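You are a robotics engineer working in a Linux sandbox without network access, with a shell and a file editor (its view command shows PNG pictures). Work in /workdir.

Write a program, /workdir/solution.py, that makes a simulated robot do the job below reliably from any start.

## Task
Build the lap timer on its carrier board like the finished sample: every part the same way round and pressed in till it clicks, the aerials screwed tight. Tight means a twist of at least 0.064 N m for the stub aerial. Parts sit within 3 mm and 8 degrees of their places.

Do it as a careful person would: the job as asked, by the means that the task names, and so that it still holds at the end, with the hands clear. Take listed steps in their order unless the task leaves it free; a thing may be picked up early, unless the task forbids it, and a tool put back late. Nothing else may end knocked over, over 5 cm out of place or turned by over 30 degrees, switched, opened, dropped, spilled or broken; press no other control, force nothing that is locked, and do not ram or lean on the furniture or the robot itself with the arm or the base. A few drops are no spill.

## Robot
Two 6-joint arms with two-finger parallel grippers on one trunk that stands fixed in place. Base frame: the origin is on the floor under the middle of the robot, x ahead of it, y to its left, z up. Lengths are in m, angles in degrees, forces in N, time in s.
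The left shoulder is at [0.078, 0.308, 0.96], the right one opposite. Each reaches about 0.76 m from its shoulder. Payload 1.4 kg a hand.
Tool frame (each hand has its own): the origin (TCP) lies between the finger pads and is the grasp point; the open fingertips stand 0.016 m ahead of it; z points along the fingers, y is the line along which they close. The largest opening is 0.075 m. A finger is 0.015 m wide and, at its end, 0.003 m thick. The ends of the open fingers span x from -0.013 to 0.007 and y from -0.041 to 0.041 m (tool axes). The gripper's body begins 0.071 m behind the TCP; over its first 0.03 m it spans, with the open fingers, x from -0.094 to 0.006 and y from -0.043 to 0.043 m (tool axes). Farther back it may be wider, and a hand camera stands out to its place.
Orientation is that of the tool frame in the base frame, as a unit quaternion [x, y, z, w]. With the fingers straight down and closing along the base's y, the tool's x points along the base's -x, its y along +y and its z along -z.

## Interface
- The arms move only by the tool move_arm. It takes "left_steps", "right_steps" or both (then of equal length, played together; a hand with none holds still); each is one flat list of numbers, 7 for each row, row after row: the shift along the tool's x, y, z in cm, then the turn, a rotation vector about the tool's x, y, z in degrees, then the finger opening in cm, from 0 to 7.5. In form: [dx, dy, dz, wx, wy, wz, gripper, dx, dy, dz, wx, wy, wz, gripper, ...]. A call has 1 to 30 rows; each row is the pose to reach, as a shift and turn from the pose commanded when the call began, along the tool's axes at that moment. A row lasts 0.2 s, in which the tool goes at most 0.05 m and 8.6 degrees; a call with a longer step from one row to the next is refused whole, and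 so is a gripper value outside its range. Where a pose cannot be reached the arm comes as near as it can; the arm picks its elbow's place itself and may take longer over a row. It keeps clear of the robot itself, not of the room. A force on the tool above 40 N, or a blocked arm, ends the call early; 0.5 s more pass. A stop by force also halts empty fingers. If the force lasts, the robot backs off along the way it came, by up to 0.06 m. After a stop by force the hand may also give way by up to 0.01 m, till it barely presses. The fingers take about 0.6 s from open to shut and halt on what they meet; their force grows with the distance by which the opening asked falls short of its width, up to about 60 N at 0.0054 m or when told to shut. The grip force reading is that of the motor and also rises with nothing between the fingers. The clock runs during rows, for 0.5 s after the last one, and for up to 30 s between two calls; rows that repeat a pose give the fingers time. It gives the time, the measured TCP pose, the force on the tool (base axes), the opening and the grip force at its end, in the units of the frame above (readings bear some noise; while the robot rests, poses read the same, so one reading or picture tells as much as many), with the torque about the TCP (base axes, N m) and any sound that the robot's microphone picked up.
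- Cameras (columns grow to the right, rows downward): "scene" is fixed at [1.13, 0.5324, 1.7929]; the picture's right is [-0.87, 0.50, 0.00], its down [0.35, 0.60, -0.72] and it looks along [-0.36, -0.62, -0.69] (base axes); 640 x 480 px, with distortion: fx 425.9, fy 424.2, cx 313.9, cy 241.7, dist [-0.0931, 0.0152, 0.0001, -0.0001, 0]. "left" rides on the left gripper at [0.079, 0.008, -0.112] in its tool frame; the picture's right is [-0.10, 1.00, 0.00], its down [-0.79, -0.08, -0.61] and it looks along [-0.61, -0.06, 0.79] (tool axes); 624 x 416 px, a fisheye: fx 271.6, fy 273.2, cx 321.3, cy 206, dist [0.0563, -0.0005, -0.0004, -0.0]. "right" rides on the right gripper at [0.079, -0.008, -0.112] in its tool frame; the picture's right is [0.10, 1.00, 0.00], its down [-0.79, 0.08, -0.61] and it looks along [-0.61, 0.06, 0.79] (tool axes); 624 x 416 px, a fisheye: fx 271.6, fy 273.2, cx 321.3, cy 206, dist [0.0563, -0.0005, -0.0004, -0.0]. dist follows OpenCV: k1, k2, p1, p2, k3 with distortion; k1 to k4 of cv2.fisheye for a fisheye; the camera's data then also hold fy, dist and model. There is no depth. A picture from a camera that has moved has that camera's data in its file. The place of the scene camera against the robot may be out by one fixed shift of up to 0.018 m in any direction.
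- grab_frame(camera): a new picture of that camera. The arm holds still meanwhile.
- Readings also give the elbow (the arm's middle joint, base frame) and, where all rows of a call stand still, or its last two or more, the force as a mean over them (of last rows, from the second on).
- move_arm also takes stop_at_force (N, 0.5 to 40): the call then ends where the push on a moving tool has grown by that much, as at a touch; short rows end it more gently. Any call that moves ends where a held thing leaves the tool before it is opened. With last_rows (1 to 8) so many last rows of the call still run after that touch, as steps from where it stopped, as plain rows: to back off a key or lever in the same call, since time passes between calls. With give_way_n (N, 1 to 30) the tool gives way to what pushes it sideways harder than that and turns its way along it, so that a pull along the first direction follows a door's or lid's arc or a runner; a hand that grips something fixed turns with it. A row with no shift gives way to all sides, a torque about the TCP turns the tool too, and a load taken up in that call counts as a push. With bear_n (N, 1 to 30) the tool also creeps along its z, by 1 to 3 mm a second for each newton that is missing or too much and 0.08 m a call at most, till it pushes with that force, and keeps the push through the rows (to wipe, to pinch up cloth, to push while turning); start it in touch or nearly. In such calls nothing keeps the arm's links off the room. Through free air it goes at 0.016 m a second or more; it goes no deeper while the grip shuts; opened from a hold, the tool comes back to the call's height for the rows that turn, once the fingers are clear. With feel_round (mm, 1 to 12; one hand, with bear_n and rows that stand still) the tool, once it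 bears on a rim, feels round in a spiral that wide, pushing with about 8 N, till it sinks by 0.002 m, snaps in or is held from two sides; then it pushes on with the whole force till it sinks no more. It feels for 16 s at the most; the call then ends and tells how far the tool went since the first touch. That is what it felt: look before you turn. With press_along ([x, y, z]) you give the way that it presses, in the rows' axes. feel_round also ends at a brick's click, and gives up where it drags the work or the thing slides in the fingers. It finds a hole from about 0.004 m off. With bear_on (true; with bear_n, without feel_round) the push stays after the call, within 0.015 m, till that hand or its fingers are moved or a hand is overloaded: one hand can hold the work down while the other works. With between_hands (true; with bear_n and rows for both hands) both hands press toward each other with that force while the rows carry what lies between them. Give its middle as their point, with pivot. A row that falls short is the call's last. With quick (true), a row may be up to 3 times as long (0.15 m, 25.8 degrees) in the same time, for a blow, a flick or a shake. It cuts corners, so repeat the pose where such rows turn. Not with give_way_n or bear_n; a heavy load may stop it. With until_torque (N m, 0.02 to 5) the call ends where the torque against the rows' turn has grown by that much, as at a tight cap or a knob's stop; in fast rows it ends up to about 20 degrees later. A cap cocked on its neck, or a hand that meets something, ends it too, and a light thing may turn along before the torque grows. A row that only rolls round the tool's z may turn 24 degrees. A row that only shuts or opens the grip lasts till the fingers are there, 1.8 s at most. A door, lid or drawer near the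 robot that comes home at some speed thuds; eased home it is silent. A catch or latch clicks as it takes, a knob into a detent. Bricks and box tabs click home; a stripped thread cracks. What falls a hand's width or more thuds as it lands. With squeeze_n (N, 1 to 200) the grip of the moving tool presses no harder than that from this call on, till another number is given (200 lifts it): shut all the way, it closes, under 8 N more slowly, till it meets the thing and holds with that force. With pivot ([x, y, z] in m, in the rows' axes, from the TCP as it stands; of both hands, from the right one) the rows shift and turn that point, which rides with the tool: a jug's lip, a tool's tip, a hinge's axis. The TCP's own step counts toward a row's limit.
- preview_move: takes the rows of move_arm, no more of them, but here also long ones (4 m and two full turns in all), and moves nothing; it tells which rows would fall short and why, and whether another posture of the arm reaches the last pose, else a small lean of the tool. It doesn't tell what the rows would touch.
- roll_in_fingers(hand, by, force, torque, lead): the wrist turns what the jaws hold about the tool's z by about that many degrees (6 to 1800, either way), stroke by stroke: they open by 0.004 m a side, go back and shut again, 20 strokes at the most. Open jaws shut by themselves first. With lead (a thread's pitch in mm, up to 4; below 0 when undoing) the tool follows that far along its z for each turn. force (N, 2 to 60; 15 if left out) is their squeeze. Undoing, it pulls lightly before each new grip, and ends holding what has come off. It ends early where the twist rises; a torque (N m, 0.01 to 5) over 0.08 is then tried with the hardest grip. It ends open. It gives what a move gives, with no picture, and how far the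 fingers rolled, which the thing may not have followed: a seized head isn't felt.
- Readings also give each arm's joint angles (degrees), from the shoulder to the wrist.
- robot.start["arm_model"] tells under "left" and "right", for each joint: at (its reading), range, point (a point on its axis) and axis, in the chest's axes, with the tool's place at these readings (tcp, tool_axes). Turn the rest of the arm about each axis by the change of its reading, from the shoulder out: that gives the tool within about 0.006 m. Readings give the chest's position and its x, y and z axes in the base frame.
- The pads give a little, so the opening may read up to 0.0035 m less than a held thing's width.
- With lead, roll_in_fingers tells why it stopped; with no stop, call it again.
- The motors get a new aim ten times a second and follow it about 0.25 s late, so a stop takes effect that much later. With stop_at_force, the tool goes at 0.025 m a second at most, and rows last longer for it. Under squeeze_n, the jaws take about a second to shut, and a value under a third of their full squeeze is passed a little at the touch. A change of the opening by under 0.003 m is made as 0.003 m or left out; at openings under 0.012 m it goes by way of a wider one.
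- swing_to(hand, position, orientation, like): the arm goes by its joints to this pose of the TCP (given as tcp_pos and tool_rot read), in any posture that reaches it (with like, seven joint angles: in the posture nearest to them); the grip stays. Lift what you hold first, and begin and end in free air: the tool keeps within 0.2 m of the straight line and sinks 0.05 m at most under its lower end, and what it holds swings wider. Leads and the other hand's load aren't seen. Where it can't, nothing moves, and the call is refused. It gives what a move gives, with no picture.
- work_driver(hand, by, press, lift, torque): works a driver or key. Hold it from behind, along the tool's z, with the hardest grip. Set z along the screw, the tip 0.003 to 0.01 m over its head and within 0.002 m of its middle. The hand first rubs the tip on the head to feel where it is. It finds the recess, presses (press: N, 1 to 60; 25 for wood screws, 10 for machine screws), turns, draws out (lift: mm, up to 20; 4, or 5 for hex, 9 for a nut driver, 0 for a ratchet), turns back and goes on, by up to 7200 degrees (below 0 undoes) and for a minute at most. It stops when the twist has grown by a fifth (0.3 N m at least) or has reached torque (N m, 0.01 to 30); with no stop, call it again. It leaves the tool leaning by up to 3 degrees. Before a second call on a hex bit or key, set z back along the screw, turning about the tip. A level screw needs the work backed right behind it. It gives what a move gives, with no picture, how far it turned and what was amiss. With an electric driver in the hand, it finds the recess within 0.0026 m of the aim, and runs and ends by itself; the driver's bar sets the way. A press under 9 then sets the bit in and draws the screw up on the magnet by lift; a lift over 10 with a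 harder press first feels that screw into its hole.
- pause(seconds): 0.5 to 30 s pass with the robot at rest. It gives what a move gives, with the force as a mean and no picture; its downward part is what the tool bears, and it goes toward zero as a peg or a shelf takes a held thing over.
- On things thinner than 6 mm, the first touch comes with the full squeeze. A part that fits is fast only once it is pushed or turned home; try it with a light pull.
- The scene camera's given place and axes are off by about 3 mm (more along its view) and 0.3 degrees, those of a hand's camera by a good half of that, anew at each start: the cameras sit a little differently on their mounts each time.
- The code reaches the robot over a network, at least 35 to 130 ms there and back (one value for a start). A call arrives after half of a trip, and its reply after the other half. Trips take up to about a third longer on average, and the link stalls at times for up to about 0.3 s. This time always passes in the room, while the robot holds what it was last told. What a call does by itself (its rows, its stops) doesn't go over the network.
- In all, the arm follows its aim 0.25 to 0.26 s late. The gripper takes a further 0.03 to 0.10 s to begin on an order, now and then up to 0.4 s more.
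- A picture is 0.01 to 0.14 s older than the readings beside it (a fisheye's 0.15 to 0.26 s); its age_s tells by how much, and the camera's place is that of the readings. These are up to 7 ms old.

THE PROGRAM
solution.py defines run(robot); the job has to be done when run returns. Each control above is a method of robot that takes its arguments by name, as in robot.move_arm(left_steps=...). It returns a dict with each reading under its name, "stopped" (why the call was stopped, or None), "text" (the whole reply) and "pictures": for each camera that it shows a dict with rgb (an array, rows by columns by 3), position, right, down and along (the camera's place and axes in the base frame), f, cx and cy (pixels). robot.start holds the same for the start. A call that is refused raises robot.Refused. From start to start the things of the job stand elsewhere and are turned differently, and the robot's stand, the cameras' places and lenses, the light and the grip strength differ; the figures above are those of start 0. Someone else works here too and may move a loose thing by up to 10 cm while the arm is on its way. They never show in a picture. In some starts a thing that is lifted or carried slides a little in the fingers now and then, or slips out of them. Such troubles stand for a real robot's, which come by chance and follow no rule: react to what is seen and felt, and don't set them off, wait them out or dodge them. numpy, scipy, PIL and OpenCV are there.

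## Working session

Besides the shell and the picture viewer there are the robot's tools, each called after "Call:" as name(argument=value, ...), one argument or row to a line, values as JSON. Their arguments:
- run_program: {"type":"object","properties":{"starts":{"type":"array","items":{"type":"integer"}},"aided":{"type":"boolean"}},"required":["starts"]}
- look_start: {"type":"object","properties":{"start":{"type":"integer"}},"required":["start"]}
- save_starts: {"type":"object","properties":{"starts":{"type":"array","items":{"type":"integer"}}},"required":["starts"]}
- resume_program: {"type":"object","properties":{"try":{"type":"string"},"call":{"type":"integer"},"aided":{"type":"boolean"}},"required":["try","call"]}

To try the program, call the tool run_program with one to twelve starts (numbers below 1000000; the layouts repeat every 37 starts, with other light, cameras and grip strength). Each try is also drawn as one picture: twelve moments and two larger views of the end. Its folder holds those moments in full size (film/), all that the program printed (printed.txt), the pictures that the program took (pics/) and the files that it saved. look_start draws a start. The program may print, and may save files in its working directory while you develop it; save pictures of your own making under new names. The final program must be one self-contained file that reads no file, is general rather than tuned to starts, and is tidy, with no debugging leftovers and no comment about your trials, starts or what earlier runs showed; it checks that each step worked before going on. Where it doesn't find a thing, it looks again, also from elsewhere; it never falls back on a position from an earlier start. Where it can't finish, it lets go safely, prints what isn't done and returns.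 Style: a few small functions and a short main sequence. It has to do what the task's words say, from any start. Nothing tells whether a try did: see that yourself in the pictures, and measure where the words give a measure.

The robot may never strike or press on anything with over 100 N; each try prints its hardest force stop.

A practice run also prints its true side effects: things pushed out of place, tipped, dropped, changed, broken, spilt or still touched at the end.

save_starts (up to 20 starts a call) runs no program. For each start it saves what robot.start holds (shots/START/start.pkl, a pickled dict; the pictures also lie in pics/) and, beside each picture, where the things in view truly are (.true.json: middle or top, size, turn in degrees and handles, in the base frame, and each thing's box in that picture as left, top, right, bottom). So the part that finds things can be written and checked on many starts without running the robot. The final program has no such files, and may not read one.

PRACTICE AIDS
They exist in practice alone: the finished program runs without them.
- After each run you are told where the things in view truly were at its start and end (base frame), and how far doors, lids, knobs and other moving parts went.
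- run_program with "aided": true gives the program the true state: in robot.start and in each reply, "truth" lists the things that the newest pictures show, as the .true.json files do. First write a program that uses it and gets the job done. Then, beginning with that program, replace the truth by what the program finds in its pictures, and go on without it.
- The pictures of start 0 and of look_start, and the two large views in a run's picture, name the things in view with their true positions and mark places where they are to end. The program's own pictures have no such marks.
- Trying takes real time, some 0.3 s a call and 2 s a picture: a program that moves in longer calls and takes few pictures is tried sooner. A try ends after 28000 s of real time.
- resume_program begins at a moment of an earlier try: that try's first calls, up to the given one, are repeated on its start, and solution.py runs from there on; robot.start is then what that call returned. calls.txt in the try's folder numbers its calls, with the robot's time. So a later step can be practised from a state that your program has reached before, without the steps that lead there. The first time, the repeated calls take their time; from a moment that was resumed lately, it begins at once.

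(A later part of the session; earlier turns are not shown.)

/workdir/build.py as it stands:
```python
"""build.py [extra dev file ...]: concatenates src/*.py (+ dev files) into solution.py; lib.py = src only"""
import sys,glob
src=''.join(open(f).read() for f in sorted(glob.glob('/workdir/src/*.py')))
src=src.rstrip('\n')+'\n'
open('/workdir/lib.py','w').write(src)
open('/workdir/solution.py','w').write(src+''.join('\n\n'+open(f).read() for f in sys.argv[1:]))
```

```bash
cd /workdir; pkill -f fake.py; sleep 1; ps aux | grep python | head; ls; wc -l src/*.py solution.py; tail -30 /tmp/bash_jobs.1000/64bf834c4959/stdout; cat dev/full.py; cat dev/hooks.py
```

```text
agent    13724 98.7  0.0      0     0 ?        Z    20:05   8:58 [python3.13] <defunct>
agent    13867  0.0  0.0   4320  2700 ?        S    20:14   0:00 grep python
__pycache__
a1.py
a10.py
a11.py
a12.py
a13.py
a14.py
a15.py
a2.py
a3.py
a4.py
a5.py
a6.py
a7.py
a8.py
a9.py
b1.py
b2.py
b3.py
b4.py
ba.py
bmodel.py
boards.json
build.py
buz.pkl
c1.py
cams.pkl
common_dev.py
core.py
dev
dl.py
dv.py
e1.py
ed.py
ev.pkl
ev.py
ev2.pkl
ev2.py
ev_base.log
ev_base.pkl
ev_new.log
ev_new.pkl
f1.out
f3.out
fake.py
fits.pkl
free029.log
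k1.py
k2.py
k3.py
k4.py
l1.py
l2.py
lag.npy
lib.py
mont.py
old
p.out
p.py
p1.py
p2.py
p3.py
pics
pl.py
pm0.py
r1.py
runs
sh.py
shots
sm.py
sm.sh
solution.py
src
st.py
st2.py
st3.py
st4.py
start0
survey.pkl
t1.py
t2.py
t3.py
t4.py
t5.py
tr.sh
trace.txt
v
vis.py
   132 src/a_geometry.py
   158 src/b_models.py
   291 src/c_vision.py
   297 src/d_detect.py
   336 src/e_arm.py
   208 src/f_plan.py
   139 src/g_bench.py
   458 src/h_job.py
  2158 solution.py
  4177 total
  at [-12. 120.  -6.] up -1.0 right cost inf p0 y-159 l-0 tip depth [-0.   0.   8.2] fits 0.9s
   drag left p32 y-40 l0 [-39.39   6.95   0.  ] 1.7s
  at [-51. 127.  -6.] up -1.0 left cost 54 p-10 y111 l0 tip depth [0.  0.4 9.5]  1.0s
   put p80 y-0 l-0
  at [-148.  -30.   -4.] up 0.0 right cost 22 p20 y-0 l-0 tip depth [0.  3.8 8.4]  1.1s
   put p20 y90 l-0
  at [-107. -397.    2.] up 0.0 right cost 8 p-35 y90 l-0 tip depth [0.  2.  5.6] fits 0.1s
  at [ -4. 121.  -6.] up -1.0 left cost 42 p-15 y90 l-0 tip depth [0.  0.6 9.4]  1.1s
   put p75 y30 l-0
  at [-104.  183.    6.] up 0.0 left cost 11 p-25 y30 l-0 tip depth [0.  3.6 5.3] fits 0.2s
  at [  -1. -197.   -6.] up 0.0 right cost inf p90 y119 l0 tip depth [-0.   0.  16.7] fits 1.5s
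   drag right p32 y20 l0 [ 6.95 39.39  0.  ] 1.6s
  at [   6. -158.   -6.] up 0.0 left cost 87 p45 y-61 l-0 tip depth [ 0.8 -0.  14.7]  1.4s
   drag right p32 y20 l0 [-12.86  15.32   0.  ] 1.5s
  at [  -7. -142.   -6.] up 0.0 left cost 23 p40 y-61 l-0 tip depth [ 1.9 -0.  13.9]  1.8s
   put p40 y30 l0
  at [-151.  -81.   -6.] up 0.0 left cost 7 p-35 y-150 l0 tip depth [ 2.   0.  14.1] fits 0.2s
  at [  -3. -194.   -6.] up 0.0 right cost inf p90 y126 l0 tip depth [-0.   0.  16.7] fits 1.9s
   drag right p32 y0 l-0 [ 11.29 -64.01   0.  ] 2.0s
  at [   9. -258.   -6.] up 0.0 right cost 26 p45 y-54 l-0 tip depth [ 1.8 -0.  13.7]  1.8s
   put p45 y30 l0
  at [-151.  -81.   -6.] up 0.0 left cost 7 p-35 y-150 l0 tip depth [ 2.   0.  14.1] fits 0.2s
  at [ 75. 161.  -6.] up 1.0 left cost 39 p40 y5 l0 tip depth [2.5 0.7 3.9] fits 1.7s
   drag left p40 y-0 l0 [  6.84 -18.79   0.  ] 2.8s
  at [ 82. 142.  -6.] up 1.0 left cost 4 p35 y-10 l0 tip depth [2.3 0.  3.7] fits 0.2s
  at [-29. -43.   7.] up 1.0 right cost 5 p0 y27 l-17 tip depth [0.  0.  4.5] fits 0.2s
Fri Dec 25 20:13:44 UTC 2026
PATIENCE=3500
import pickle,time,sys,traceback,copy
np.set_printoptions(precision=1,suppress=True,linewidth=200,legacy='1.25')
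LOG=dict(views=[],states={},fits=[]);T0=time.time()
class Proxy:
    def __init__(s,r): s.r=r;s.start=r.start;s.Refused=r.Refused;s.n=0;s.last=r.start;s.truth=None
    def __getattr__(s,k):
        f=getattr(s.r,k)
        def g(**kw):
            s.n+=1
            try: r=f(**kw)
            except s.Refused as e: say('   REFUSED',k,str(e)[:200]);raise
            if 'time' in r: s.last=r
            if r.get('truth'): s.truth=r['truth']
            ex={a:b for a,b in r.items() if ('out of reach' in a or a in('stopped','heard')) and b}
            if ex: say('   <%s>'%k,str(ex)[:260])
            return r
        return g
PX=[None];BENCHES=[None]
TR=open('trace.txt','w')
def say(*a): print('[%d %.0f %.0f/%.0f]'%(PX[0].n,PX[0].last['time'],time.time()-T0,time.process_time()),*a,flush=True,file=TR)
def wrap(cls,name,after=None,before=None):
    f=getattr(cls,name) if cls else globals()[name]
    def g(*a,**k):
        c=before(*a,**k) if before else None
        r=f(*a,**k)
        if after: after(r,c,*a,**k)
        return r
    setattr(cls,name,g) if cls else globals().__setitem__(name,g)
def hd(h): return 'p%.0f y%.0f l%.0f'%(np.degrees(np.arcsin(-h[2,0])),np.degrees(np.arctan2(-h[0,1],h[1,1])),np.degrees(np.arcsin(h[2,1])))
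def pd(p): return '%s %s yaw %.0f tilt %.0f q%.2f'%(p.kind.name,p.middle,np.degrees(np.arctan2(*(p.pose[1::-1,0] if abs(p.pose[2,2])>.7 else p.pose[1::-1,2]))),np.degrees(np.arccos(np.clip(p.pose[2,2],-1,1))),p.quality)
def wgap(a,b): return np.r_[origin(b)-origin(a),Rotation.from_matrix(b[:3,:3]@a[:3,:3].T).as_rotvec(degrees=True)]
def snap_parts(P): return [(KINDS.index(p.kind),p.pose,p.quality,p.turned) for p in P]
def pose_of(new,old):
    a,b=new[0].corners,old[0].corners;R=Rotation.align_vectors(a-a.mean(0),b-b.mean(0))[0].as_matrix();return frame(R,a.mean(0)-R@b.mean(0))
def light(d):
    v=d.pop('view',None)
    if v: d.update(camera=v.camera,mount=v.mount,opening=v.opening,joints=v.joints,information=v.information)
    return d
def _look(v,c,s):
    if len(LOG['views'])>8: light(LOG['views'][-8])
    b=BENCHES[0];LOG['views'].append(dict(n=PX[0].n,arm=s.name,view=v,cam0=v.camera,truth=PX[0].truth,base=s.rig.base,carrier=b.carrier,loose=snap_parts(b.loose),fitted=snap_parts(b.fitted),tray=pose_of(b.tray,TRAY),mat=pose_of(b.mat,MAT)))
wrap(Arm,'look',_look)
def _locate(r,c,s,view,part,guess,prior,*a,**k):
    LOG['fits'].append(dict(view=len(LOG['views'])-1,kind=KINDS.index(part.kind),start=c,guess=guess,prior=prior,pose=r[1],match=r[0]))
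    say('   locate v%d m%.2f'%(len(LOG['views'])-1,r[0]),'moved',wgap(c,r[1]),'reg',None if view.information is None else wgap(LOG['views'][-1]['cam0']@inv(view.mount),view.tool))
wrap(Bench,'locate',_locate,lambda s,view,part,*a,**k:part.pose)
wrap(Bench,'scan',lambda r,c,s,v,centre,radius:say(' scan v%d'%(len(LOG['views'])-1),centre,[pd(p) for p in s.loose if p not in c] if radius<100 else [p.kind.name[:9] for p in s.loose if p not in c]),lambda s,*a:list(s.loose))
wrap(Hold,'take',lambda r,c,s:say('  taken w%.1f'%s.arm.width,'slip',gap(s.planned,s.grasp.pose)),lambda s:say(' take',pd(s.part),s.arm.name,hd(s.part.pose@s.grasp.pose),'cost %.1f'%s.grasp.cost))
wrap(Planner,'best_seat',lambda r,c,s,arm,g,w:say('  goal SEAT',None if r is None else (hd(s.seat@r@g),'slack %.0f'%arm.slack(s.seat@r@g))))
wrap(Planner,'best_stage',lambda r,c,s,arm,g,w:say('  goal stage',None if r is None else (origin(r),hd(r@g),'slack %.0f'%arm.slack(r@g))))
wrap(Hold,'comes_free',lambda r,c,s:say('   FREE',r,'%.1f'%(s.arm.pose[2,3]-c)),lambda s:s.arm.pose[2,3])
wrap(Hold,'abandon',None,lambda s,p:say('  ABANDON w%.1f'%s.arm.width,origin(s.arm.pose)))
wrap(Hold,'find',lambda r,c,s,v:LOG.__setitem__('last',r))
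wrap(Bench,'search',None,lambda s,k,a:say(' SEARCH',k.name,a))
wrap(None,'in_the_way',lambda r,c,*a:r and say(' BLOCKER',pd(r),a[-1]))
def print(*a,file=None,**k):
    import builtins
    if file: return builtins.print(*a,file=file,**k)
    e=sys.exc_info()[1]
    say('TROUBLE' if e else 'RESULT',*a,'' if e is None or isinstance(e,Trouble) else 'Error '+traceback.format_exc()[-900:])
    if not e: builtins.print(*a)
    elif not isinstance(e,(Trouble,PX[0].Refused)):
        LOG['bugs']=LOG.get('bugs',0)+1
        if LOG['bugs']>2: raise e
def truth_near(b,p):
    T=[t for t in PX[0].truth or [] if t['name']==NAMES[KINDS.index(p.kind)]]
    t=min(T,key=lambda t:norm(put(b.rig.base,np.multiply(t['centre'],1e3))-p.middle),default=None)
    return t and (put(b.rig.base,np.multiply(t['centre'],1e3)),t['yaw'],t['tilt'])
NAMES=['yellow fuse','round buzzer','stub aerial','video receiver module','red power module','blue display module','green processor module','purple logger module','round cell','menu knob','green key cap','red key cap']
def off(h,pose,seat): return gap(h.bench.carrier@at(*origin(seat)),pose@inv(seat)@at(*origin(seat)))
def felt(f): return off(f.hold,inv(f.hold.drift)@f.arm.pose@inv(f.hold.grasp.pose),f.seat)
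def _sight(r,c,s,resting=None,**k):
    seat=min(s.kind.seats,key=lambda t:norm(origin(t)-origin(s.part.pose)));m,raw=LOG['last']
    if norm(origin(seat)-origin(s.part.pose))<35 and 'spin_trust' not in k:
        seat=min((seat@turn('z',a*360/s.kind.symmetry) for a in range(s.kind.symmetry)),key=lambda t:norm(off(s,s.part.pose,t)[3:]))
        say('   AT' if resting is None else '   ON',off(s,s.part.pose,seat),'raw',off(s,raw,seat),'slip',gap(s.planned,s.grasp.pose),'m%.2f'%m,'' if resting is None else 'want z%.1f'%off(s,resting,seat)[2])
    if s.kind is BUZZER: say('   SPIN',pd(s.part),truth_near(s.bench,s.part))
wrap(Hold,'sight',_sight)
wrap(Fitting,'hook',lambda r,c,s,w,aim:say('   HOOKED',w.sum(0)[:2],aim[:2],felt(s)))
wrap(Fitting,'press',lambda r,c,s,*a:say('   PUSH',a[0],r,felt(s)))
wrap(Fastening,'screw',lambda r,c,s,a:say('   SCREWED',r,a,'%.0f'%s.hold.part.turned,truth_near(s.hold.bench,s.hold.part)))
wrap(Fitting,'stroke',lambda r,c,s,a,f,**k:say('   STROKE',a,f,'%.0f'%s.hold.part.turned,'w%.1f'%s.arm.width,'stud',put(s.hold.drift@s.hold.bench.carrier,s.centre)-s.centre,'hand',c,truth_near(s.hold.bench,s.hold.part)),lambda s,*a,**k:wgap(s.hand(),s.arm.pose) if isinstance(s,Fastening) else 0)
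wrap(Planner,'best_swing',lambda r,c,s:say('  FASTEN',r[0].name,hd(s.seat@r[1].pose),origin(r[1].pose),r[2],'slack %.0f'%r[0].slack(s.seat@r[1].pose)))
wrap(Fastening,'sight_carrier',lambda r,c,s:r or say('   NO CARRIER'))
wrap(Fastening,'review',lambda r,c,s:say('  REVIEW',s.hold.part in s.hold.bench.fitted))
wrap(Fitting,'sits',lambda r,c,s,p:say('   SITS',r,s.offset(p)))
wrap(Arm,'lower',lambda r,c,s,p,h,t=False:say('   lower',h,int(t),r,'lag',(s.lag*10)))
wrap(Bench,'look',lambda r,c,s,*a:say('   CARRIER',gap(np.eye(4),s.carrier)) if c is not s.carrier else 0,lambda s,*a:s.carrier)
ARMKEYS=('errors','tcp_sightings','opening','load','aim','lag','stopped','lens')
def save_state(b,**extra):
    LOG['states'][PX[0].n]=copy.deepcopy(dict(base=b.rig.base,arms=[{k:(vars(a)[k] if k!='lens' else dict(f=a.lens.focal[0],fy=a.lens.focal[1],cx=a.lens.centre[0],cy=a.lens.centre[1],dist=a.lens.dist)) for k in ARMKEYS} for a in b.rig.arms],sightings=[b.rig.sightings[a] for a in b.rig.arms],carrier=b.carrier,failures=b.failures,missed=snap_parts(b.missed),loose=snap_parts(b.loose),fitted=snap_parts(b.fitted),tray=pose_of(b.tray,TRAY),mat=pose_of(b.mat,MAT),extra=extra,time=PX[0].last['time']))
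def restore(robot,folder,n):
    d=pickle.load(open(f'/workdir/runs/{folder}/log.pkl','rb'))['states'][n]
    rig=Rig.__new__(Rig);rig.robot=robot;rig.time=0;rig.heard='';rig.base=d['base'];arms=[]
    for (name,side),x in zip((('right',-1),('left',1)),d['arms']):
        a=Arm.__new__(Arm);vars(a).update(x,rig=rig,name=name,side=side);a.lens=Lens(dict(x['lens'],rgb=np.zeros((416,624,3))));a.joints=a.aim;a.width=a.opening;a.heard='';arms.append(a)
        if name+'_tcp_pos' in robot.start: a.note(robot.start)
    rig.arms=tuple(arms);rig.sightings=dict(zip(arms,d['sightings']));b=BENCHES[0]=Bench(rig)
    b.loose,b.fitted=([Part(KINDS[k],*p) for k,*p in d[w]] for w in('loose','fitted'));b.tray,b.mat=(moved(d[k] if d[k].ndim>1 else at(*d[k]),S) for k,S in(('tray',TRAY),('mat',MAT)));b.carrier=d['carrier'];b.failures=d['failures'];b.missed=[Part(KINDS[k],*p) for k,*p in d['missed']];b.update();robot.n=n;b.extra=d.get('extra',{})
    return b
def find_state(robot):
    import glob
    for f in sorted(glob.glob('/workdir/runs/0[2-9]*/calls.txt'))[::-1]:
        for l in open(f):
            w=l.split()
            if len(w)>2 and w[0].isdigit() and abs(float(w[1])-robot.start['time'])<.06:
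                try:
                    b=restore(robot,f.split('/')[-2],int(w[0]))
                    if max(np.abs(a.aim-a.joints).max() for a in b.rig.arms)<4: say('RESUMED',f,w[0]);return b,f.split('/')[-2],int(w[0])
                except (KeyError,FileNotFoundError): pass
def dump(b):
    V=[light(d) for d in LOG['views']]
    save_state(b);rig=b.rig
    pickle.dump(dict(LOG,views=V,base=rig.base,lens={a.name:dict(f=a.lens.focal[0],fy=a.lens.focal[1],cx=a.lens.centre[0],cy=a.lens.centre[1],dist=a.lens.dist) for a in rig.arms},errors={a.name:a.errors for a in rig.arms},tcp={a.name:a.tcp_sightings for a in rig.arms},sightings={a.name:rig.sightings[a] for a in rig.arms}),open('log.pkl','wb'))
wrap(None,'install',None,lambda b,k,seat,a:say('INSTALL',k.name,origin(seat)))
wrap(None,'advance',None,lambda b,*a:save_state(b))
wrap(Bench,'__init__',lambda r,c,s,rig:BENCHES.__setitem__(0,s))
def begin(robot):
    b=Bench(Rig(robot))
    for arm in b.rig.arms: b.rig.calibrate(arm);b.survey(arm)
    for p in b.loose: say('   ',pd(p))
    return b
_run=run
def run(robot):
    robot=PX[0]=Proxy(robot)
    try: globals().get('main',_run)(robot)
    except Exception: say(traceback.format_exc());print(traceback.format_exc()[-400:])
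    finally: import resource;say('END',resource.getrusage(0).ru_maxrss//1024,'MB');dump(BENCHES[0])
def _follow(r,c,s,path,**k):
    L=PX[0].last
    if s.opening==0: LOG['twist']='tz %.2f F %s'%(L[s.name+'_ft_torque'][2],np.array(L[s.name+'_contact_force']))+' Tfull '+str(L[s.name+'_ft_torque'])
wrap(Arm,'follow',_follow)
wrap(Fitting,'stroke',lambda r,c,s,*a,**k:say('   TWIST',LOG.get('twist'),'arm',put(inv(s.arm.rig.base),s.centre)[:2]-put(inv(s.arm.rig.base),origin(s.arm.pose))[:2]))
wrap(Planner,'best_drag',lambda r,c,s,p,w:say('  DRAG',pd(p),r[0].name,hd(p.pose@r[1].pose),w))
```

```bash
cd /workdir; cp -r src old/src_030; python build.py dev/hooks.py dev/full.py; tail -3 solution.py; grep -n PATIENCE solution.py; df -h /workdir | tail -1; du -sh runs; free -m
```

```text
PATIENCE=3500
1897:PATIENCE = 6500  # seconds after which nothing new is begun
1990:        if bench.rig.time > PATIENCE:
2158:PATIENCE=3500
/dev/vda        252G  4.2G   77G   6% /
2.6G	runs
               total        used        free      shared  buff/cache   available
Mem:            3984         341        3401          13         484        3643
Swap:              0           0           0
```

Call:
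run_program(
  starts=[567,569,571,577,585,562,566,572,579,588,581,574],
  aided=true,
)

```text
start 567: the program ran to its end; ended at 3534 s after 1420 calls; force stops 0; side effects: none; picture: runs/030_start567/film.png
truly, at the start (base frame, m): video receiver module middle [0.59, -0.13, 0.774], turned -165.0 degrees; video receiver module middle [0.521, -0.368, 0.774], turned -14.0 degrees; video receiver module middle [0.468, 0.063, 0.768], turned 123.0 degrees; video receiver module middle [0.459, -0.158, 0.771], turned 113.0 degrees; green processor module middle [0.513, -0.288, 0.774], turned 26.0 degrees; purple logger module middle [0.458, -0.01, 0.767], turned 80.0 degrees; blue display module middle [0.492, -0.428, 0.767], turned 150.0 degrees; red power module middle [0.496, -0.066, 0.768], turned -118.0 degrees; round buzzer middle [0.435, -0.228, 0.769], turned -105.0 degrees; yellow fuse middle [0.493, -0.11, 0.772], turned -84.0 degrees; round cell middle [0.585, 0.285, 0.781], turned -90.0 degrees; round cell middle [0.513, 0.351, 0.779], turned 11.0 degrees; stub aerial middle [0.568, 0.367, 0.776], turned -32.0 degrees; stub aerial middle [0.563, 0.224, 0.776], turned 35.0 degrees; stub aerial middle [0.475, 0.202, 0.776], turned 16.0 degrees; stub aerial middle [0.566, 0.177, 0.766], turned -107.0 degrees
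truly, at the end (base frame, m): video receiver module middle [0.624, 0.132, 0.779], turned -88.0 degrees; video receiver module middle [0.627, 0.023, 0.779], turned -89.0 degrees; video receiver module middle [0.626, 0.078, 0.779], turned -88.0 degrees; video receiver module middle [0.628, -0.031, 0.779], turned -89.0 degrees; green processor module middle [0.564, 0.053, 0.779], turned -88.0 degrees; purple logger module middle [0.564, 0.053, 0.787], turned -89.0 degrees; blue display module middle [0.587, 0.006, 0.778], turned -89.0 degrees; red power module middle [0.589, -0.044, 0.78], turned -89.0 degrees; yellow fuse middle [0.653, 0.105, 0.781], turned 92.0 degrees; round cell middle [0.585, 0.285, 0.781], turned -90.0 degrees; round cell middle [0.58, 0.117, 0.782], turned -89.0 degrees; stub aerial middle [0.656, -0.03, 0.801], turned -164.0 degrees; stub aerial middle [0.654, 0.078, 0.801], turned -118.0 degrees; stub aerial middle [0.655, 0.024, 0.801], turned -180.0 degrees; stub aerial middle [0.652, 0.132, 0.801], turned 49.0 degrees; red key cap middle [0.677, 0.211, 0.765], turned 13.0 degrees
Not done: cell, green key cap, red key cap, menu knob

start 569: the program ran to its end; ended at 3513 s after 1380 calls; force stops 2, the hardest at 40 N; side effects: none; picture: runs/030_start569/film.png
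truly, at the start (base frame, m): video receiver module middle [0.487, -0.195, 0.768], turned -165.0 degrees; video receiver module middle [0.709, -0.101, 0.768], turned 142.0 degrees; video receiver module middle [0.534, 0.058, 0.768], turned 101.0 degrees; video receiver module middle [0.496, 0.108, 0.768], turned 56.0 degrees; green processor module middle [0.484, -0.057, 0.768], turned -175.0 degrees; purple logger module middle [0.56, -0.266, 0.773], turned 50.0 degrees; blue display module middle [0.487, -0.293, 0.767], turned -86.0 degrees; red power module middle [0.655, -0.17, 0.768], turned -67.0 degrees; round buzzer middle [0.51, -0.421, 0.769], turned -25.0 degrees; yellow fuse middle [0.543, -0.49, 0.766], turned -159.0 degrees; round cell middle [0.551, 0.23, 0.779], turned -170.0 degrees; round cell middle [0.584, 0.362, 0.779], turned -91.0 degrees; stub aerial middle [0.669, 0.296, 0.776], turned -33.0 degrees; stub aerial middle [0.529, 0.188, 0.766], turned -103.0 degrees; stub aerial middle [0.546, 0.12, 0.766], turned 103.0 degrees; stub aerial middle [0.536, -0.028, 0.766], turned -132.0 degrees
truly, at the end (base frame, m): video receiver module middle [0.672, -0.041, 0.779], turned -95.0 degrees; video receiver module middle [0.732, -0.107, 0.768], turned 159.0 degrees; video receiver module middle [0.676, 0.013, 0.78], turned -95.0 degrees; video receiver module middle [0.681, 0.067, 0.779], turned -94.0 degrees; green processor module middle [0.491, -0.057, 0.768], turned -176.0 degrees; purple logger module middle [0.559, -0.266, 0.773], turned 50.0 degrees; blue display module middle [0.487, -0.293, 0.767], turned -86.0 degrees; red power module middle [0.638, -0.05, 0.779], turned -95.0 degrees; round buzzer middle [0.537, -0.362, 0.774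], turned -63.0 degrees; yellow fuse middle [0.711, 0.091, 0.781], turned 86.0 degrees; round cell middle [0.551, 0.23, 0.779], turned -170.0 degrees; round cell middle [0.584, 0.362, 0.779], turned -91.0 degrees; stub aerial middle [0.709, 0.064, 0.801], turned 111.0 degrees; stub aerial middle [0.739, -0.034, 0.767], turned -4.0 degrees; stub aerial middle [0.708, 0.038, 0.777], turned 150.0 degrees; stub aerial middle [0.705, 0.01, 0.801], turned -123.0 degrees
Not done: buzzer, stub aerial, stub aerial, video receiver, power module, display, processor, logger, cell, cell, green key cap, red key cap, menu knob

start 571: the program ran to its end; ended at 3541 s after 1501 calls; force stops 0; side effects: none; picture: runs/030_start571/film.png
truly, at the start (base frame, m): video receiver module middle [0.463, 0.089, 0.768], turned 177.0 degrees; video receiver module middle [0.474, -0.017, 0.768], turned 120.0 degrees; video receiver module middle [0.491, -0.078, 0.774], turned -90.0 degrees; video receiver module middle [0.632, -0.046, 0.768], turned 145.0 degrees; green processor module middle [0.541, -0.061, 0.771], turned -163.0 degrees; purple logger module middle [0.484, 0.043, 0.767], turned 9.0 degrees; blue display module middle [0.473, -0.394, 0.767], turned -8.0 degrees; red power module middle [0.437, -0.262, 0.77], turned 10.0 degrees; round buzzer middle [0.489, -0.157, 0.775], turned 18.0 degrees; yellow fuse middle [0.598, -0.093, 0.769], turned -125.0 degrees; round cell middle [0.674, 0.259, 0.778], turned 13.0 degrees; round cell middle [0.467, 0.188, 0.769], turned 72.0 degrees; stub aerial middle [0.472, 0.257, 0.776], turned 57.0 degrees; stub aerial middle [0.667, 0.299, 0.776], turned 84.0 degrees; stub aerial middle [0.436, 0.389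, 0.766], turned 149.0 degrees; stub aerial middle [0.589, 0.261, 0.776], turned 20.0 degrees
truly, at the end (base frame, m): video receiver module middle [0.644, 0.067, 0.779], turned -94.0 degrees; video receiver module middle [0.648, 0.121, 0.779], turned -94.0 degrees; video receiver module middle [0.653, 0.174, 0.779], turned -94.0 degrees; video receiver module middle [0.64, 0.013, 0.779], turned -94.0 degrees; green processor module middle [0.585, 0.103, 0.779], turned -94.0 degrees; purple logger module middle [0.585, 0.103, 0.787], turned -94.0 degrees; blue display module middle [0.603, 0.053, 0.778], turned -95.0 degrees; red power module middle [0.599, 0.004, 0.78], turned -94.0 degrees; round buzzer middle [0.67, 0.038, 0.78], turned 86.0 degrees; yellow fuse middle [0.598, -0.093, 0.769], turned -125.0 degrees; round cell middle [0.572, 0.168, 0.782], turned -94.0 degrees; round cell middle [0.608, 0.165, 0.783], turned -94.0 degrees; stub aerial middle [0.676, 0.119, 0.801], turned 178.0 degrees; stub aerial middle [0.681, 0.172, 0.801], turned -168.0 degrees; stub aerial middle [0.668, 0.011, 0.801], turned -150.0 degrees; stub aerial middle [0.672, 0.065, 0.801], turned -153.0 degrees
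Not done: fuse, red key cap, menu knob

start 577: the program ran to its end; ended at 3660 s after 1384 calls; force stops 48, the hardest at 40 N; side effects: lt aerial3 on the floor; picture: runs/030_start577/film.png
truly, at the start (base frame, m): video receiver module middle [0.448, -0.148, 0.774], turned -91.0 degrees; video receiver module middle [0.563, -0.159, 0.768], turned -8.0 degrees; video receiver module middle [0.425, 0.04, 0.768], turned 49.0 degrees; video receiver module middle [0.426, -0.046, 0.768], turned 21.0 degrees; green processor module middle [0.459, -0.206, 0.774], turned 34.0 degrees; purple logger module middle [0.453, -0.424, 0.767], turned 29.0 degrees; blue display module middle [0.513, -0.297, 0.773], turned -91.0 degrees; red power module middle [0.386, -0.161, 0.768], turned 179.0 degrees; round buzzer middle [0.396, -0.094, 0.769], turned 27.0 degrees; yellow fuse middle [0.407, -0.419, 0.766], turned -22.0 degrees; round cell middle [0.52, 0.346, 0.779], turned -97.0 degrees; round cell middle [0.48, 0.172, 0.769], turned 1.0 degrees; stub aerial middle [0.64, 0.205, 0.766], turned -47.0 degrees; stub aerial middle [0.464, 0.332, 0.776], turned -30.0 degrees; stub aerial middle [0.375, 0.323, 0.766], turned -139.0 degrees; stub aerial middle [0.403, 0.379, 0.766], turned 120.0 degrees
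truly, at the end (base frame, m): video receiver module middle [0.583, 0.024, 0.779], turned -89.0 degrees; video receiver module middle [0.581, 0.133, 0.779], turned -88.0 degrees; video receiver module middle [0.582, 0.079, 0.779], turned -89.0 degrees; video receiver module middle [0.584, -0.029, 0.779], turned -89.0 degrees; green processor module middle [0.521, 0.055, 0.779], turned -89.0 degrees; purple logger module middle [0.52, 0.054, 0.787], turned -89.0 degrees; blue display module middle [0.543, 0.007, 0.778], turned -90.0 degrees; red power module middle [0.544, -0.042, 0.78], turned -89.0 degrees; round buzzer middle [0.612, -0.002, 0.78], turned 89.0 degrees; yellow fuse middle [0.61, 0.106, 0.781], turned 91.0 degrees; round cell middle [0.537, 0.119, 0.782], turned -89.0 degrees; round cell middle [0.501, 0.118, 0.782], turned -89.0 degrees; stub aerial middle [0.626, 0.183, 0.766], turned -54.0 degrees; stub aerial middle [0.611, 0.025, 0.804], turned -7.0 degrees; stub aerial middle [0.61, 0.079, 0.804], turned -101.0 degrees; stub aerial middle [0.362, 0.155, 0.007], turned -134.0 degrees
Not done: stub aerial, stub aerial, stub aerial, stub aerial, green key cap, red key cap, menu knob

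start 585: the program ran to its end; ended at 3020 s after 1455 calls; force stops 7, the hardest at 40 N; side effects: none; picture: runs/030_start585/film.png
truly, at the start (base frame, m): video receiver module middle [0.443, -0.014, 0.768], turned 19.0 degrees; video receiver module middle [0.403, -0.335, 0.771], turned 132.0 degrees; video receiver module middle [0.471, -0.202, 0.774], turned 84.0 degrees; video receiver module middle [0.434, -0.097, 0.768], turned -50.0 degrees; green processor module middle [0.46, -0.533, 0.768], turned -104.0 degrees; purple logger module middle [0.619, -0.195, 0.767], turned 135.0 degrees; blue display module middle [0.436, -0.282, 0.773], turned 16.0 degrees; red power module middle [0.496, -0.245, 0.774], turned 169.0 degrees; round buzzer middle [0.385, -0.459, 0.769], turned 49.0 degrees; yellow fuse middle [0.431, -0.47, 0.772], turned 72.0 degrees; round cell middle [0.416, 0.256, 0.779], turned -178.0 degrees; round cell middle [0.416, 0.072, 0.769], turned -57.0 degrees; stub aerial middle [0.483, 0.088, 0.773], turned -31.0 degrees; stub aerial middle [0.577, 0.18, 0.776], turned 20.0 degrees; stub aerial middle [0.376, 0.174, 0.766], turned 149.0 degrees; stub aerial middle [0.437, 0.176, 0.776], turned -113.0 degrees
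truly, at the end (base frame, m): video receiver module middle [0.572, -0.026, 0.779], turned -92.0 degrees; video receiver module middle [0.574, 0.028, 0.779], turned -91.0 degrees; video receiver module middle [0.569, -0.134, 0.779], turned -91.0 degrees; video receiver module middle [0.57, -0.08, 0.779], turned -91.0 degrees; green processor module middle [0.509, -0.047, 0.779], turned -92.0 degrees; purple logger module middle [0.509, -0.047, 0.787], turned -92.0 degrees; blue display module middle [0.53, -0.095, 0.778], turned -92.0 degrees; red power module middle [0.528, -0.144, 0.78], turned -92.0 degrees; round buzzer middle [0.598, -0.108, 0.78], turned 88.0 degrees; yellow fuse middle [0.601, 0.0, 0.781], turned 89.0 degrees; round cell middle [0.493, 0.018, 0.782], turned -91.0 degrees; round cell middle [0.529, 0.017, 0.783], turned -92.0 degrees; stub aerial middle [0.597, -0.135, 0.801], turned -136.0 degrees; stub aerial middle [0.602, 0.027, 0.801], turned 172.0 degrees; stub aerial middle [0.6, -0.027, 0.801], turned 166.0 degrees; stub aerial middle [0.598, -0.081, 0.801], turned 166.0 degrees
The lap timer is built.

start 562: the program ran to its end; ended at 3179 s after 1399 calls; force stops 1, the hardest at 40 N; side effects: none; picture: runs/030_start562/film.png
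truly, at the start (base frame, m): video receiver module middle [0.465, -0.043, 0.768], turned 30.0 degrees; video receiver module middle [0.436, -0.217, 0.768], turned 35.0 degrees; video receiver module middle [0.459, -0.095, 0.768], turned -64.0 degrees; video receiver module middle [0.633, -0.115, 0.768], turned 168.0 degrees; green processor module middle [0.557, -0.236, 0.774], turned -94.0 degrees; purple logger module middle [0.488, 0.053, 0.767], turned -180.0 degrees; blue display module middle [0.502, -0.415, 0.767], turned 79.0 degrees; red power module middle [0.437, -0.268, 0.768], turned -1.0 degrees; round buzzer middle [0.439, -0.327, 0.769], turned 166.0 degrees; yellow fuse middle [0.487, -0.224, 0.772], turned 56.0 degrees; round cell middle [0.553, 0.208, 0.779], turned -161.0 degrees; round cell middle [0.59, 0.367, 0.779], turned 122.0 degrees; stub aerial middle [0.436, 0.35, 0.766], turned 137.0 degrees; stub aerial middle [0.438, 0.204, 0.766], turned -78.0 degrees; stub aerial middle [0.565, 0.277, 0.776], turned -20.0 degrees; stub aerial middle [0.486, 0.318, 0.776], turned -98.0 degrees
truly, at the end (base frame, m): video receiver module middle [0.628, 0.02, 0.779], turned -92.0 degrees; video receiver module middle [0.629, 0.074, 0.779], turned -91.0 degrees; video receiver module middle [0.627, -0.034, 0.779], turned -91.0 degrees; video receiver module middle [0.63, 0.128, 0.779], turned -91.0 degrees; green processor module middle [0.566, 0.052, 0.779], turned -91.0 degrees; purple logger module middle [0.566, 0.052, 0.787], turned -91.0 degrees; blue display module middle [0.587, 0.004, 0.778], turned -91.0 degrees; red power module middle [0.586, -0.045, 0.78], turned -90.0 degrees; round buzzer middle [0.655, -0.007, 0.78], turned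 178.0 degrees; yellow fuse middle [0.657, 0.101, 0.781], turned 88.0 degrees; round cell middle [0.585, 0.116, 0.782], turned -91.0 degrees; round cell middle [0.549, 0.117, 0.782], turned -91.0 degrees; stub aerial middle [0.657, 0.128, 0.801], turned 15.0 degrees; stub aerial middle [0.656, 0.02, 0.801], turned 177.0 degrees; stub aerial middle [0.657, 0.074, 0.801], turned -163.0 degrees; stub aerial middle [0.655, -0.034, 0.801], turned -134.0 degrees
The lap timer is built.

start 566: the program ran to its end; ended at 2660 s after 1235 calls; force stops 0; side effects: none; picture: runs/030_start566/film.png
truly, at the start (base frame, m): video receiver module middle [0.438, -0.037, 0.768], turned -160.0 degrees; video receiver module middle [0.585, 0.006, 0.771], turned -44.0 degrees; video receiver module middle [0.438, -0.197, 0.768], turned 113.0 degrees; video receiver module middle [0.467, 0.102, 0.768], turned 29.0 degrees; green processor module middle [0.485, -0.121, 0.774], turned -158.0 degrees; purple logger module middle [0.509, -0.352, 0.767], turned -91.0 degrees; blue display module middle [0.643, -0.02, 0.768], turned -112.0 degrees; red power module middle [0.48, 0.049, 0.768], turned 80.0 degrees; round buzzer middle [0.529, -0.19, 0.775], turned -30.0 degrees; yellow fuse middle [0.466, -0.311, 0.766], turned 131.0 degrees; round cell middle [0.584, 0.322, 0.779], turned 127.0 degrees; round cell middle [0.533, 0.355, 0.781], turned -93.0 degrees; stub aerial middle [0.498, 0.229, 0.766], turned 134.0 degrees; stub aerial middle [0.558, 0.443, 0.776], turned 78.0 degrees; stub aerial middle [0.48, 0.177, 0.766], turned 54.0 degrees; stub aerial middle [0.628, 0.31, 0.776], turned 155.0 degrees
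truly, at the end (base frame, m): video receiver module middle [0.628, 0.12, 0.779], turned -93.0 degrees; video receiver module middle [0.633, 0.228, 0.779], turned -93.0 degrees; video receiver module middle [0.626, 0.066, 0.779], turned -91.0 degrees; video receiver module middle [0.63, 0.174, 0.779], turned -93.0 degrees; green processor module middle [0.568, 0.153, 0.779], turned -92.0 degrees; purple logger module middle [0.568, 0.153, 0.787], turned -92.0 degrees; blue display module middle [0.588, 0.104, 0.778], turned -92.0 degrees; red power module middle [0.586, 0.055, 0.78], turned -93.0 degrees; round buzzer middle [0.655, 0.092, 0.78], turned -1.0 degrees; round cell middle [0.588, 0.216, 0.783], turned -92.0 degrees; round cell middle [0.552, 0.218, 0.782], turned -92.0 degrees; stub aerial middle [0.658, 0.173, 0.801], turned 148.0 degrees; stub aerial middle [0.654, 0.065, 0.801], turned -164.0 degrees; stub aerial middle [0.656, 0.119, 0.801], turned -169.0 degrees; stub aerial middle [0.66, 0.227, 0.801], turned 179.0 degrees; red key cap middle [0.548, 0.118, 0.781], turned 78.0 degrees
The lap timer is built.

start 572: the program ran to its end; ended at 3556 s after 1504 calls; force stops 30, the hardest at 40 N; side effects: none; picture: runs/030_start572/film.png
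truly, at the start (base frame, m): video receiver module middle [0.669, -0.151, 0.768], turned -132.0 degrees; video receiver module middle [0.465, -0.215, 0.771], turned -90.0 degrees; video receiver module middle [0.492, 0.021, 0.768], turned -5.0 degrees; video receiver module middle [0.468, -0.11, 0.768], turned 52.0 degrees; green processor module middle [0.468, -0.289, 0.771], turned -84.0 degrees; purple logger module middle [0.454, -0.396, 0.77], turned 136.0 degrees; blue display module middle [0.513, -0.539, 0.767], turned -55.0 degrees; red power module middle [0.567, -0.226, 0.774], turned -59.0 degrees; round buzzer middle [0.472, -0.25, 0.775], turned -88.0 degrees; yellow fuse middle [0.429, -0.242, 0.766], turned 91.0 degrees; round cell middle [0.592, 0.182, 0.779], turned -167.0 degrees; round cell middle [0.464, 0.27, 0.779], turned -172.0 degrees; stub aerial middle [0.435, 0.216, 0.766], turned -115.0 degrees; stub aerial middle [0.47, 0.201, 0.776], turned -83.0 degrees; stub aerial middle [0.603, 0.309, 0.776], turned -16.0 degrees; stub aerial middle [0.519, 0.237, 0.778], turned -133.0 degrees
truly, at the end (base frame, m): video receiver module middle [0.58, 0.094, 0.779], turned -79.0 degrees; video receiver module middle [0.601, -0.012, 0.779], turned -78.0 degrees; video receiver module middle [0.611, -0.065, 0.779], turned -79.0 degrees; video receiver module middle [0.59, 0.041, 0.779], turned -78.0 degrees; green processor module middle [0.534, 0.006, 0.779], turned -79.0 degrees; purple logger module middle [0.534, 0.006, 0.787], turned -79.0 degrees; blue display module middle [0.565, -0.036, 0.778], turned -79.0 degrees; red power module middle [0.575, -0.085, 0.779], turned -79.0 degrees; round buzzer middle [0.634, -0.033, 0.78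], turned 12.0 degrees; yellow fuse middle [0.169, -0.044, 0.052], turned 76.0 degrees; round cell middle [0.592, 0.182, 0.779], turned -167.0 degrees; round cell middle [0.464, 0.27, 0.779], turned -172.0 degrees; stub aerial middle [0.639, -0.059, 0.801], turned -64.0 degrees; stub aerial middle [0.618, 0.047, 0.804], turned 92.0 degrees; stub aerial middle [0.628, -0.006, 0.801], turned -162.0 degrees; stub aerial middle [0.607, 0.1, 0.801], turned -137.0 degrees
Not done: fuse, stub aerial, cell, cell, green key cap, red key cap, menu knob

start 579: the program ran to its end; ended at 3513 s after 1171 calls; force stops 3, the hardest at 40 N; side effects: none; picture: runs/030_start579/film.png
truly, at the start (base frame, m): video receiver module middle [0.488, -0.044, 0.768], turned 59.0 degrees; video receiver module middle [0.51, -0.34, 0.774], turned 7.0 degrees; video receiver module middle [0.443, -0.155, 0.768], turned 95.0 degrees; video receiver module middle [0.521, -0.489, 0.768], turned 0.0 degrees; green processor module middle [0.441, -0.361, 0.768], turned -177.0 degrees; purple logger module middle [0.5, -0.173, 0.773], turned -176.0 degrees; blue display module middle [0.471, -0.1, 0.767], turned 67.0 degrees; red power module middle [0.503, -0.387, 0.774], turned -92.0 degrees; round buzzer middle [0.465, -0.421, 0.775], turned 148.0 degrees; yellow fuse middle [0.68, -0.161, 0.766], turned -84.0 degrees; round cell middle [0.585, 0.235, 0.781], turned -90.0 degrees; round cell middle [0.571, 0.316, 0.779], turned 147.0 degrees; stub aerial middle [0.479, 0.027, 0.766], turned 116.0 degrees; stub aerial middle [0.445, 0.182, 0.766], turned 87.0 degrees; stub aerial middle [0.616, 0.16, 0.776], turned -18.0 degrees; stub aerial middle [0.594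, -0.135, 0.766], turned 36.0 degrees
truly, at the end (base frame, m): video receiver module middle [0.635, -0.032, 0.779], turned -93.0 degrees; video receiver module middle [0.637, 0.022, 0.779], turned -93.0 degrees; video receiver module middle [0.64, 0.076, 0.779], turned -93.0 degrees; video receiver module middle [0.632, -0.086, 0.779], turned -93.0 degrees; green processor module middle [0.574, 0.002, 0.779], turned -93.0 degrees; purple logger module middle [0.574, 0.002, 0.787], turned -94.0 degrees; blue display module middle [0.594, -0.047, 0.779], turned -94.0 degrees; red power module middle [0.592, -0.096, 0.78], turned -93.0 degrees; round buzzer middle [0.662, -0.06, 0.78], turned 176.0 degrees; yellow fuse middle [0.68, -0.161, 0.766], turned -84.0 degrees; round cell middle [0.595, 0.065, 0.782], turned -92.0 degrees; round cell middle [0.608, 0.361, 0.749], turned -177.0 degrees; stub aerial middle [0.663, -0.033, 0.801], turned -136.0 degrees; stub aerial middle [0.691, 0.026, 0.772], turned 73.0 degrees; stub aerial middle [0.66, -0.087, 0.801], turned -135.0 degrees; stub aerial middle [0.665, 0.021, 0.803], turned -50.0 degrees
Not done: fuse, stub aerial, stub aerial, cell, green key cap, red key cap, menu knob

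start 588: the program ran to its end; ended at 3026 s after 1171 calls; force stops 0; side effects: none; picture: runs/030_start588/film.png
truly, at the start (base frame, m): video receiver module middle [0.314, -0.233, 0.771], turned -94.0 degrees; video receiver module middle [0.358, -0.408, 0.774], turned 173.0 degrees; video receiver module middle [0.287, -0.142, 0.768], turned 138.0 degrees; video receiver module middle [0.456, -0.221, 0.768], turned -109.0 degrees; green processor module middle [0.317, -0.06, 0.768], turned 112.0 degrees; purple logger module middle [0.339, -0.112, 0.767], turned 141.0 degrees; blue display module middle [0.481, -0.159, 0.767], turned -42.0 degrees; red power module middle [0.321, -0.528, 0.768], turned -116.0 degrees; round buzzer middle [0.313, -0.37, 0.775], turned -96.0 degrees; yellow fuse middle [0.351, -0.474, 0.766], turned 56.0 degrees; round cell middle [0.388, 0.275, 0.779], turned 176.0 degrees; round cell middle [0.312, 0.124, 0.769], turned -21.0 degrees; stub aerial middle [0.449, 0.167, 0.776], turned 152.0 degrees; stub aerial middle [0.416, 0.173, 0.776], turned 37.0 degrees; stub aerial middle [0.385, 0.182, 0.776], turned 50.0 degrees; stub aerial middle [0.536, 0.223, 0.766], turned -5.0 degrees
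truly, at the end (base frame, m): video receiver module middle [0.48, -0.082, 0.779], turned -91.0 degrees; video receiver module middle [0.48, -0.028, 0.779], turned -90.0 degrees; video receiver module middle [0.481, 0.08, 0.779], turned -90.0 degrees; video receiver module middle [0.481, 0.026, 0.779], turned -91.0 degrees; green processor module middle [0.419, 0.003, 0.779], turned -90.0 degrees; purple logger module middle [0.419, 0.003, 0.787], turned -89.0 degrees; blue display module middle [0.44, -0.045, 0.778], turned -91.0 degrees; red power module middle [0.44, -0.094, 0.779], turned -90.0 degrees; round buzzer middle [0.508, -0.055, 0.78], turned -1.0 degrees; yellow fuse middle [0.509, 0.053, 0.781], turned 89.0 degrees; round cell middle [0.401, 0.067, 0.782], turned -91.0 degrees; round cell middle [0.437, 0.067, 0.782], turned -91.0 degrees; stub aerial middle [0.508, -0.028, 0.801], turned -157.0 degrees; stub aerial middle [0.509, 0.026, 0.801], turned -119.0 degrees; stub aerial middle [0.508, -0.082, 0.801], turned -177.0 degrees; stub aerial middle [0.544, 0.199, 0.766], turned 7.0 degrees
Not done: stub aerial

start 581: the program ran to its end; ended at 3613 s after 1597 calls; force stops 1, the hardest at 40 N; side effects: none; picture: runs/030_start581/film.png
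truly, at the start (base frame, m): video receiver module middle [0.493, -0.136, 0.774], turned -163.0 degrees; video receiver module middle [0.451, -0.458, 0.768], turned -23.0 degrees; video receiver module middle [0.416, -0.229, 0.774], turned 15.0 degrees; video receiver module middle [0.403, -0.183, 0.771], turned -65.0 degrees; green processor module middle [0.391, -0.385, 0.768], turned 13.0 degrees; purple logger module middle [0.398, -0.091, 0.767], turned 130.0 degrees; blue display module middle [0.547, -0.116, 0.77], turned 145.0 degrees; red power module middle [0.389, -0.283, 0.77], turned -24.0 degrees; round buzzer middle [0.493, -0.184, 0.775], turned 93.0 degrees; yellow fuse middle [0.462, -0.312, 0.772], turned 21.0 degrees; round cell middle [0.4, 0.075, 0.769], turned 65.0 degrees; round cell middle [0.43, -0.006, 0.769], turned -82.0 degrees; stub aerial middle [0.479, 0.296, 0.778], turned 48.0 degrees; stub aerial middle [0.5, 0.351, 0.776], turned -68.0 degrees; stub aerial middle [0.533, 0.234, 0.777], turned -106.0 degrees; stub aerial middle [0.419, 0.148, 0.766], turned -153.0 degrees
truly, at the end (base frame, m): video receiver module middle [0.578, 0.078, 0.779], turned -90.0 degrees; video receiver module middle [0.578, 0.023, 0.779], turned -91.0 degrees; video receiver module middle [0.578, -0.031, 0.779], turned -91.0 degrees; video receiver module middle [0.578, 0.131, 0.779], turned -89.0 degrees; green processor module middle [0.516, 0.054, 0.779], turned -90.0 degrees; purple logger module middle [0.516, 0.054, 0.787], turned -89.0 degrees; blue display module middle [0.538, 0.006, 0.778], turned -90.0 degrees; red power module middle [0.538, -0.043, 0.78], turned -89.0 degrees; round buzzer middle [0.606, -0.004, 0.78], turned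 90.0 degrees; yellow fuse middle [0.606, 0.104, 0.781], turned 91.0 degrees; round cell middle [0.534, 0.118, 0.782], turned -90.0 degrees; round cell middle [0.498, 0.118, 0.782], turned -89.0 degrees; stub aerial middle [0.606, 0.131, 0.801], turned 136.0 degrees; stub aerial middle [0.606, -0.031, 0.801], turned 137.0 degrees; stub aerial middle [0.606, 0.077, 0.801], turned -161.0 degrees; stub aerial middle [0.606, 0.023, 0.801], turned 175.0 degrees
Not done: menu knob

start 574: the program ran to its end; ended at 2258 s after 1064 calls; force stops 1, the hardest at 40 N; side effects: none; picture: runs/030_start574/film.png
truly, at the start (base frame, m): video receiver module middle [0.29, -0.056, 0.768], turned -143.0 degrees; video receiver module middle [0.376, -0.36, 0.768], turned -87.0 degrees; video receiver module middle [0.327, 0.038, 0.768], turned 86.0 degrees; video receiver module middle [0.328, 0.081, 0.768], turned 91.0 degrees; green processor module middle [0.363, -0.151, 0.774], turned -166.0 degrees; purple logger module middle [0.366, -0.082, 0.773], turned 172.0 degrees; blue display module middle [0.317, -0.334, 0.767], turned -49.0 degrees; red power module middle [0.31, -0.198, 0.771], turned 105.0 degrees; round buzzer middle [0.413, -0.254, 0.775], turned -95.0 degrees; yellow fuse middle [0.282, 0.011, 0.766], turned 117.0 degrees; round cell middle [0.461, 0.469, 0.779], turned 146.0 degrees; round cell middle [0.314, 0.156, 0.769], turned 64.0 degrees; stub aerial middle [0.326, 0.225, 0.766], turned 152.0 degrees; stub aerial middle [0.305, 0.262, 0.766], turned -154.0 degrees; stub aerial middle [0.43, 0.384, 0.778], turned -81.0 degrees; stub aerial middle [0.326, 0.365, 0.776], turned -82.0 degrees
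truly, at the end (base frame, m): video receiver module middle [0.479, 0.179, 0.779], turned -90.0 degrees; video receiver module middle [0.479, 0.125, 0.779], turned -90.0 degrees; video receiver module middle [0.478, 0.233, 0.779], turned -89.0 degrees; video receiver module middle [0.479, 0.071, 0.779], turned -89.0 degrees; green processor module middle [0.417, 0.156, 0.779], turned -90.0 degrees; purple logger module middle [0.417, 0.156, 0.787], turned -90.0 degrees; blue display module middle [0.439, 0.108, 0.778], turned -90.0 degrees; red power module middle [0.44, 0.059, 0.779], turned -90.0 degrees; round buzzer middle [0.507, 0.099, 0.78], turned -89.0 degrees; round cell middle [0.434, 0.22, 0.782], turned -89.0 degrees; round cell middle [0.398, 0.22, 0.782], turned -89.0 degrees; stub aerial middle [0.507, 0.126, 0.801], turned -116.0 degrees; stub aerial middle [0.508, 0.072, 0.801], turned 169.0 degrees; stub aerial middle [0.506, 0.234, 0.801], turned 116.0 degrees; stub aerial middle [0.507, 0.18, 0.801], turned 93.0 degrees; red key cap middle [0.399, 0.119, 0.781], turned -89.0 degrees
truly, parts that move: third motor turns from 0 (shut) to 360 (open) degrees: 0 at the start, 0 to 0 on the way, 0 at the end
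The lap timer is built.
```

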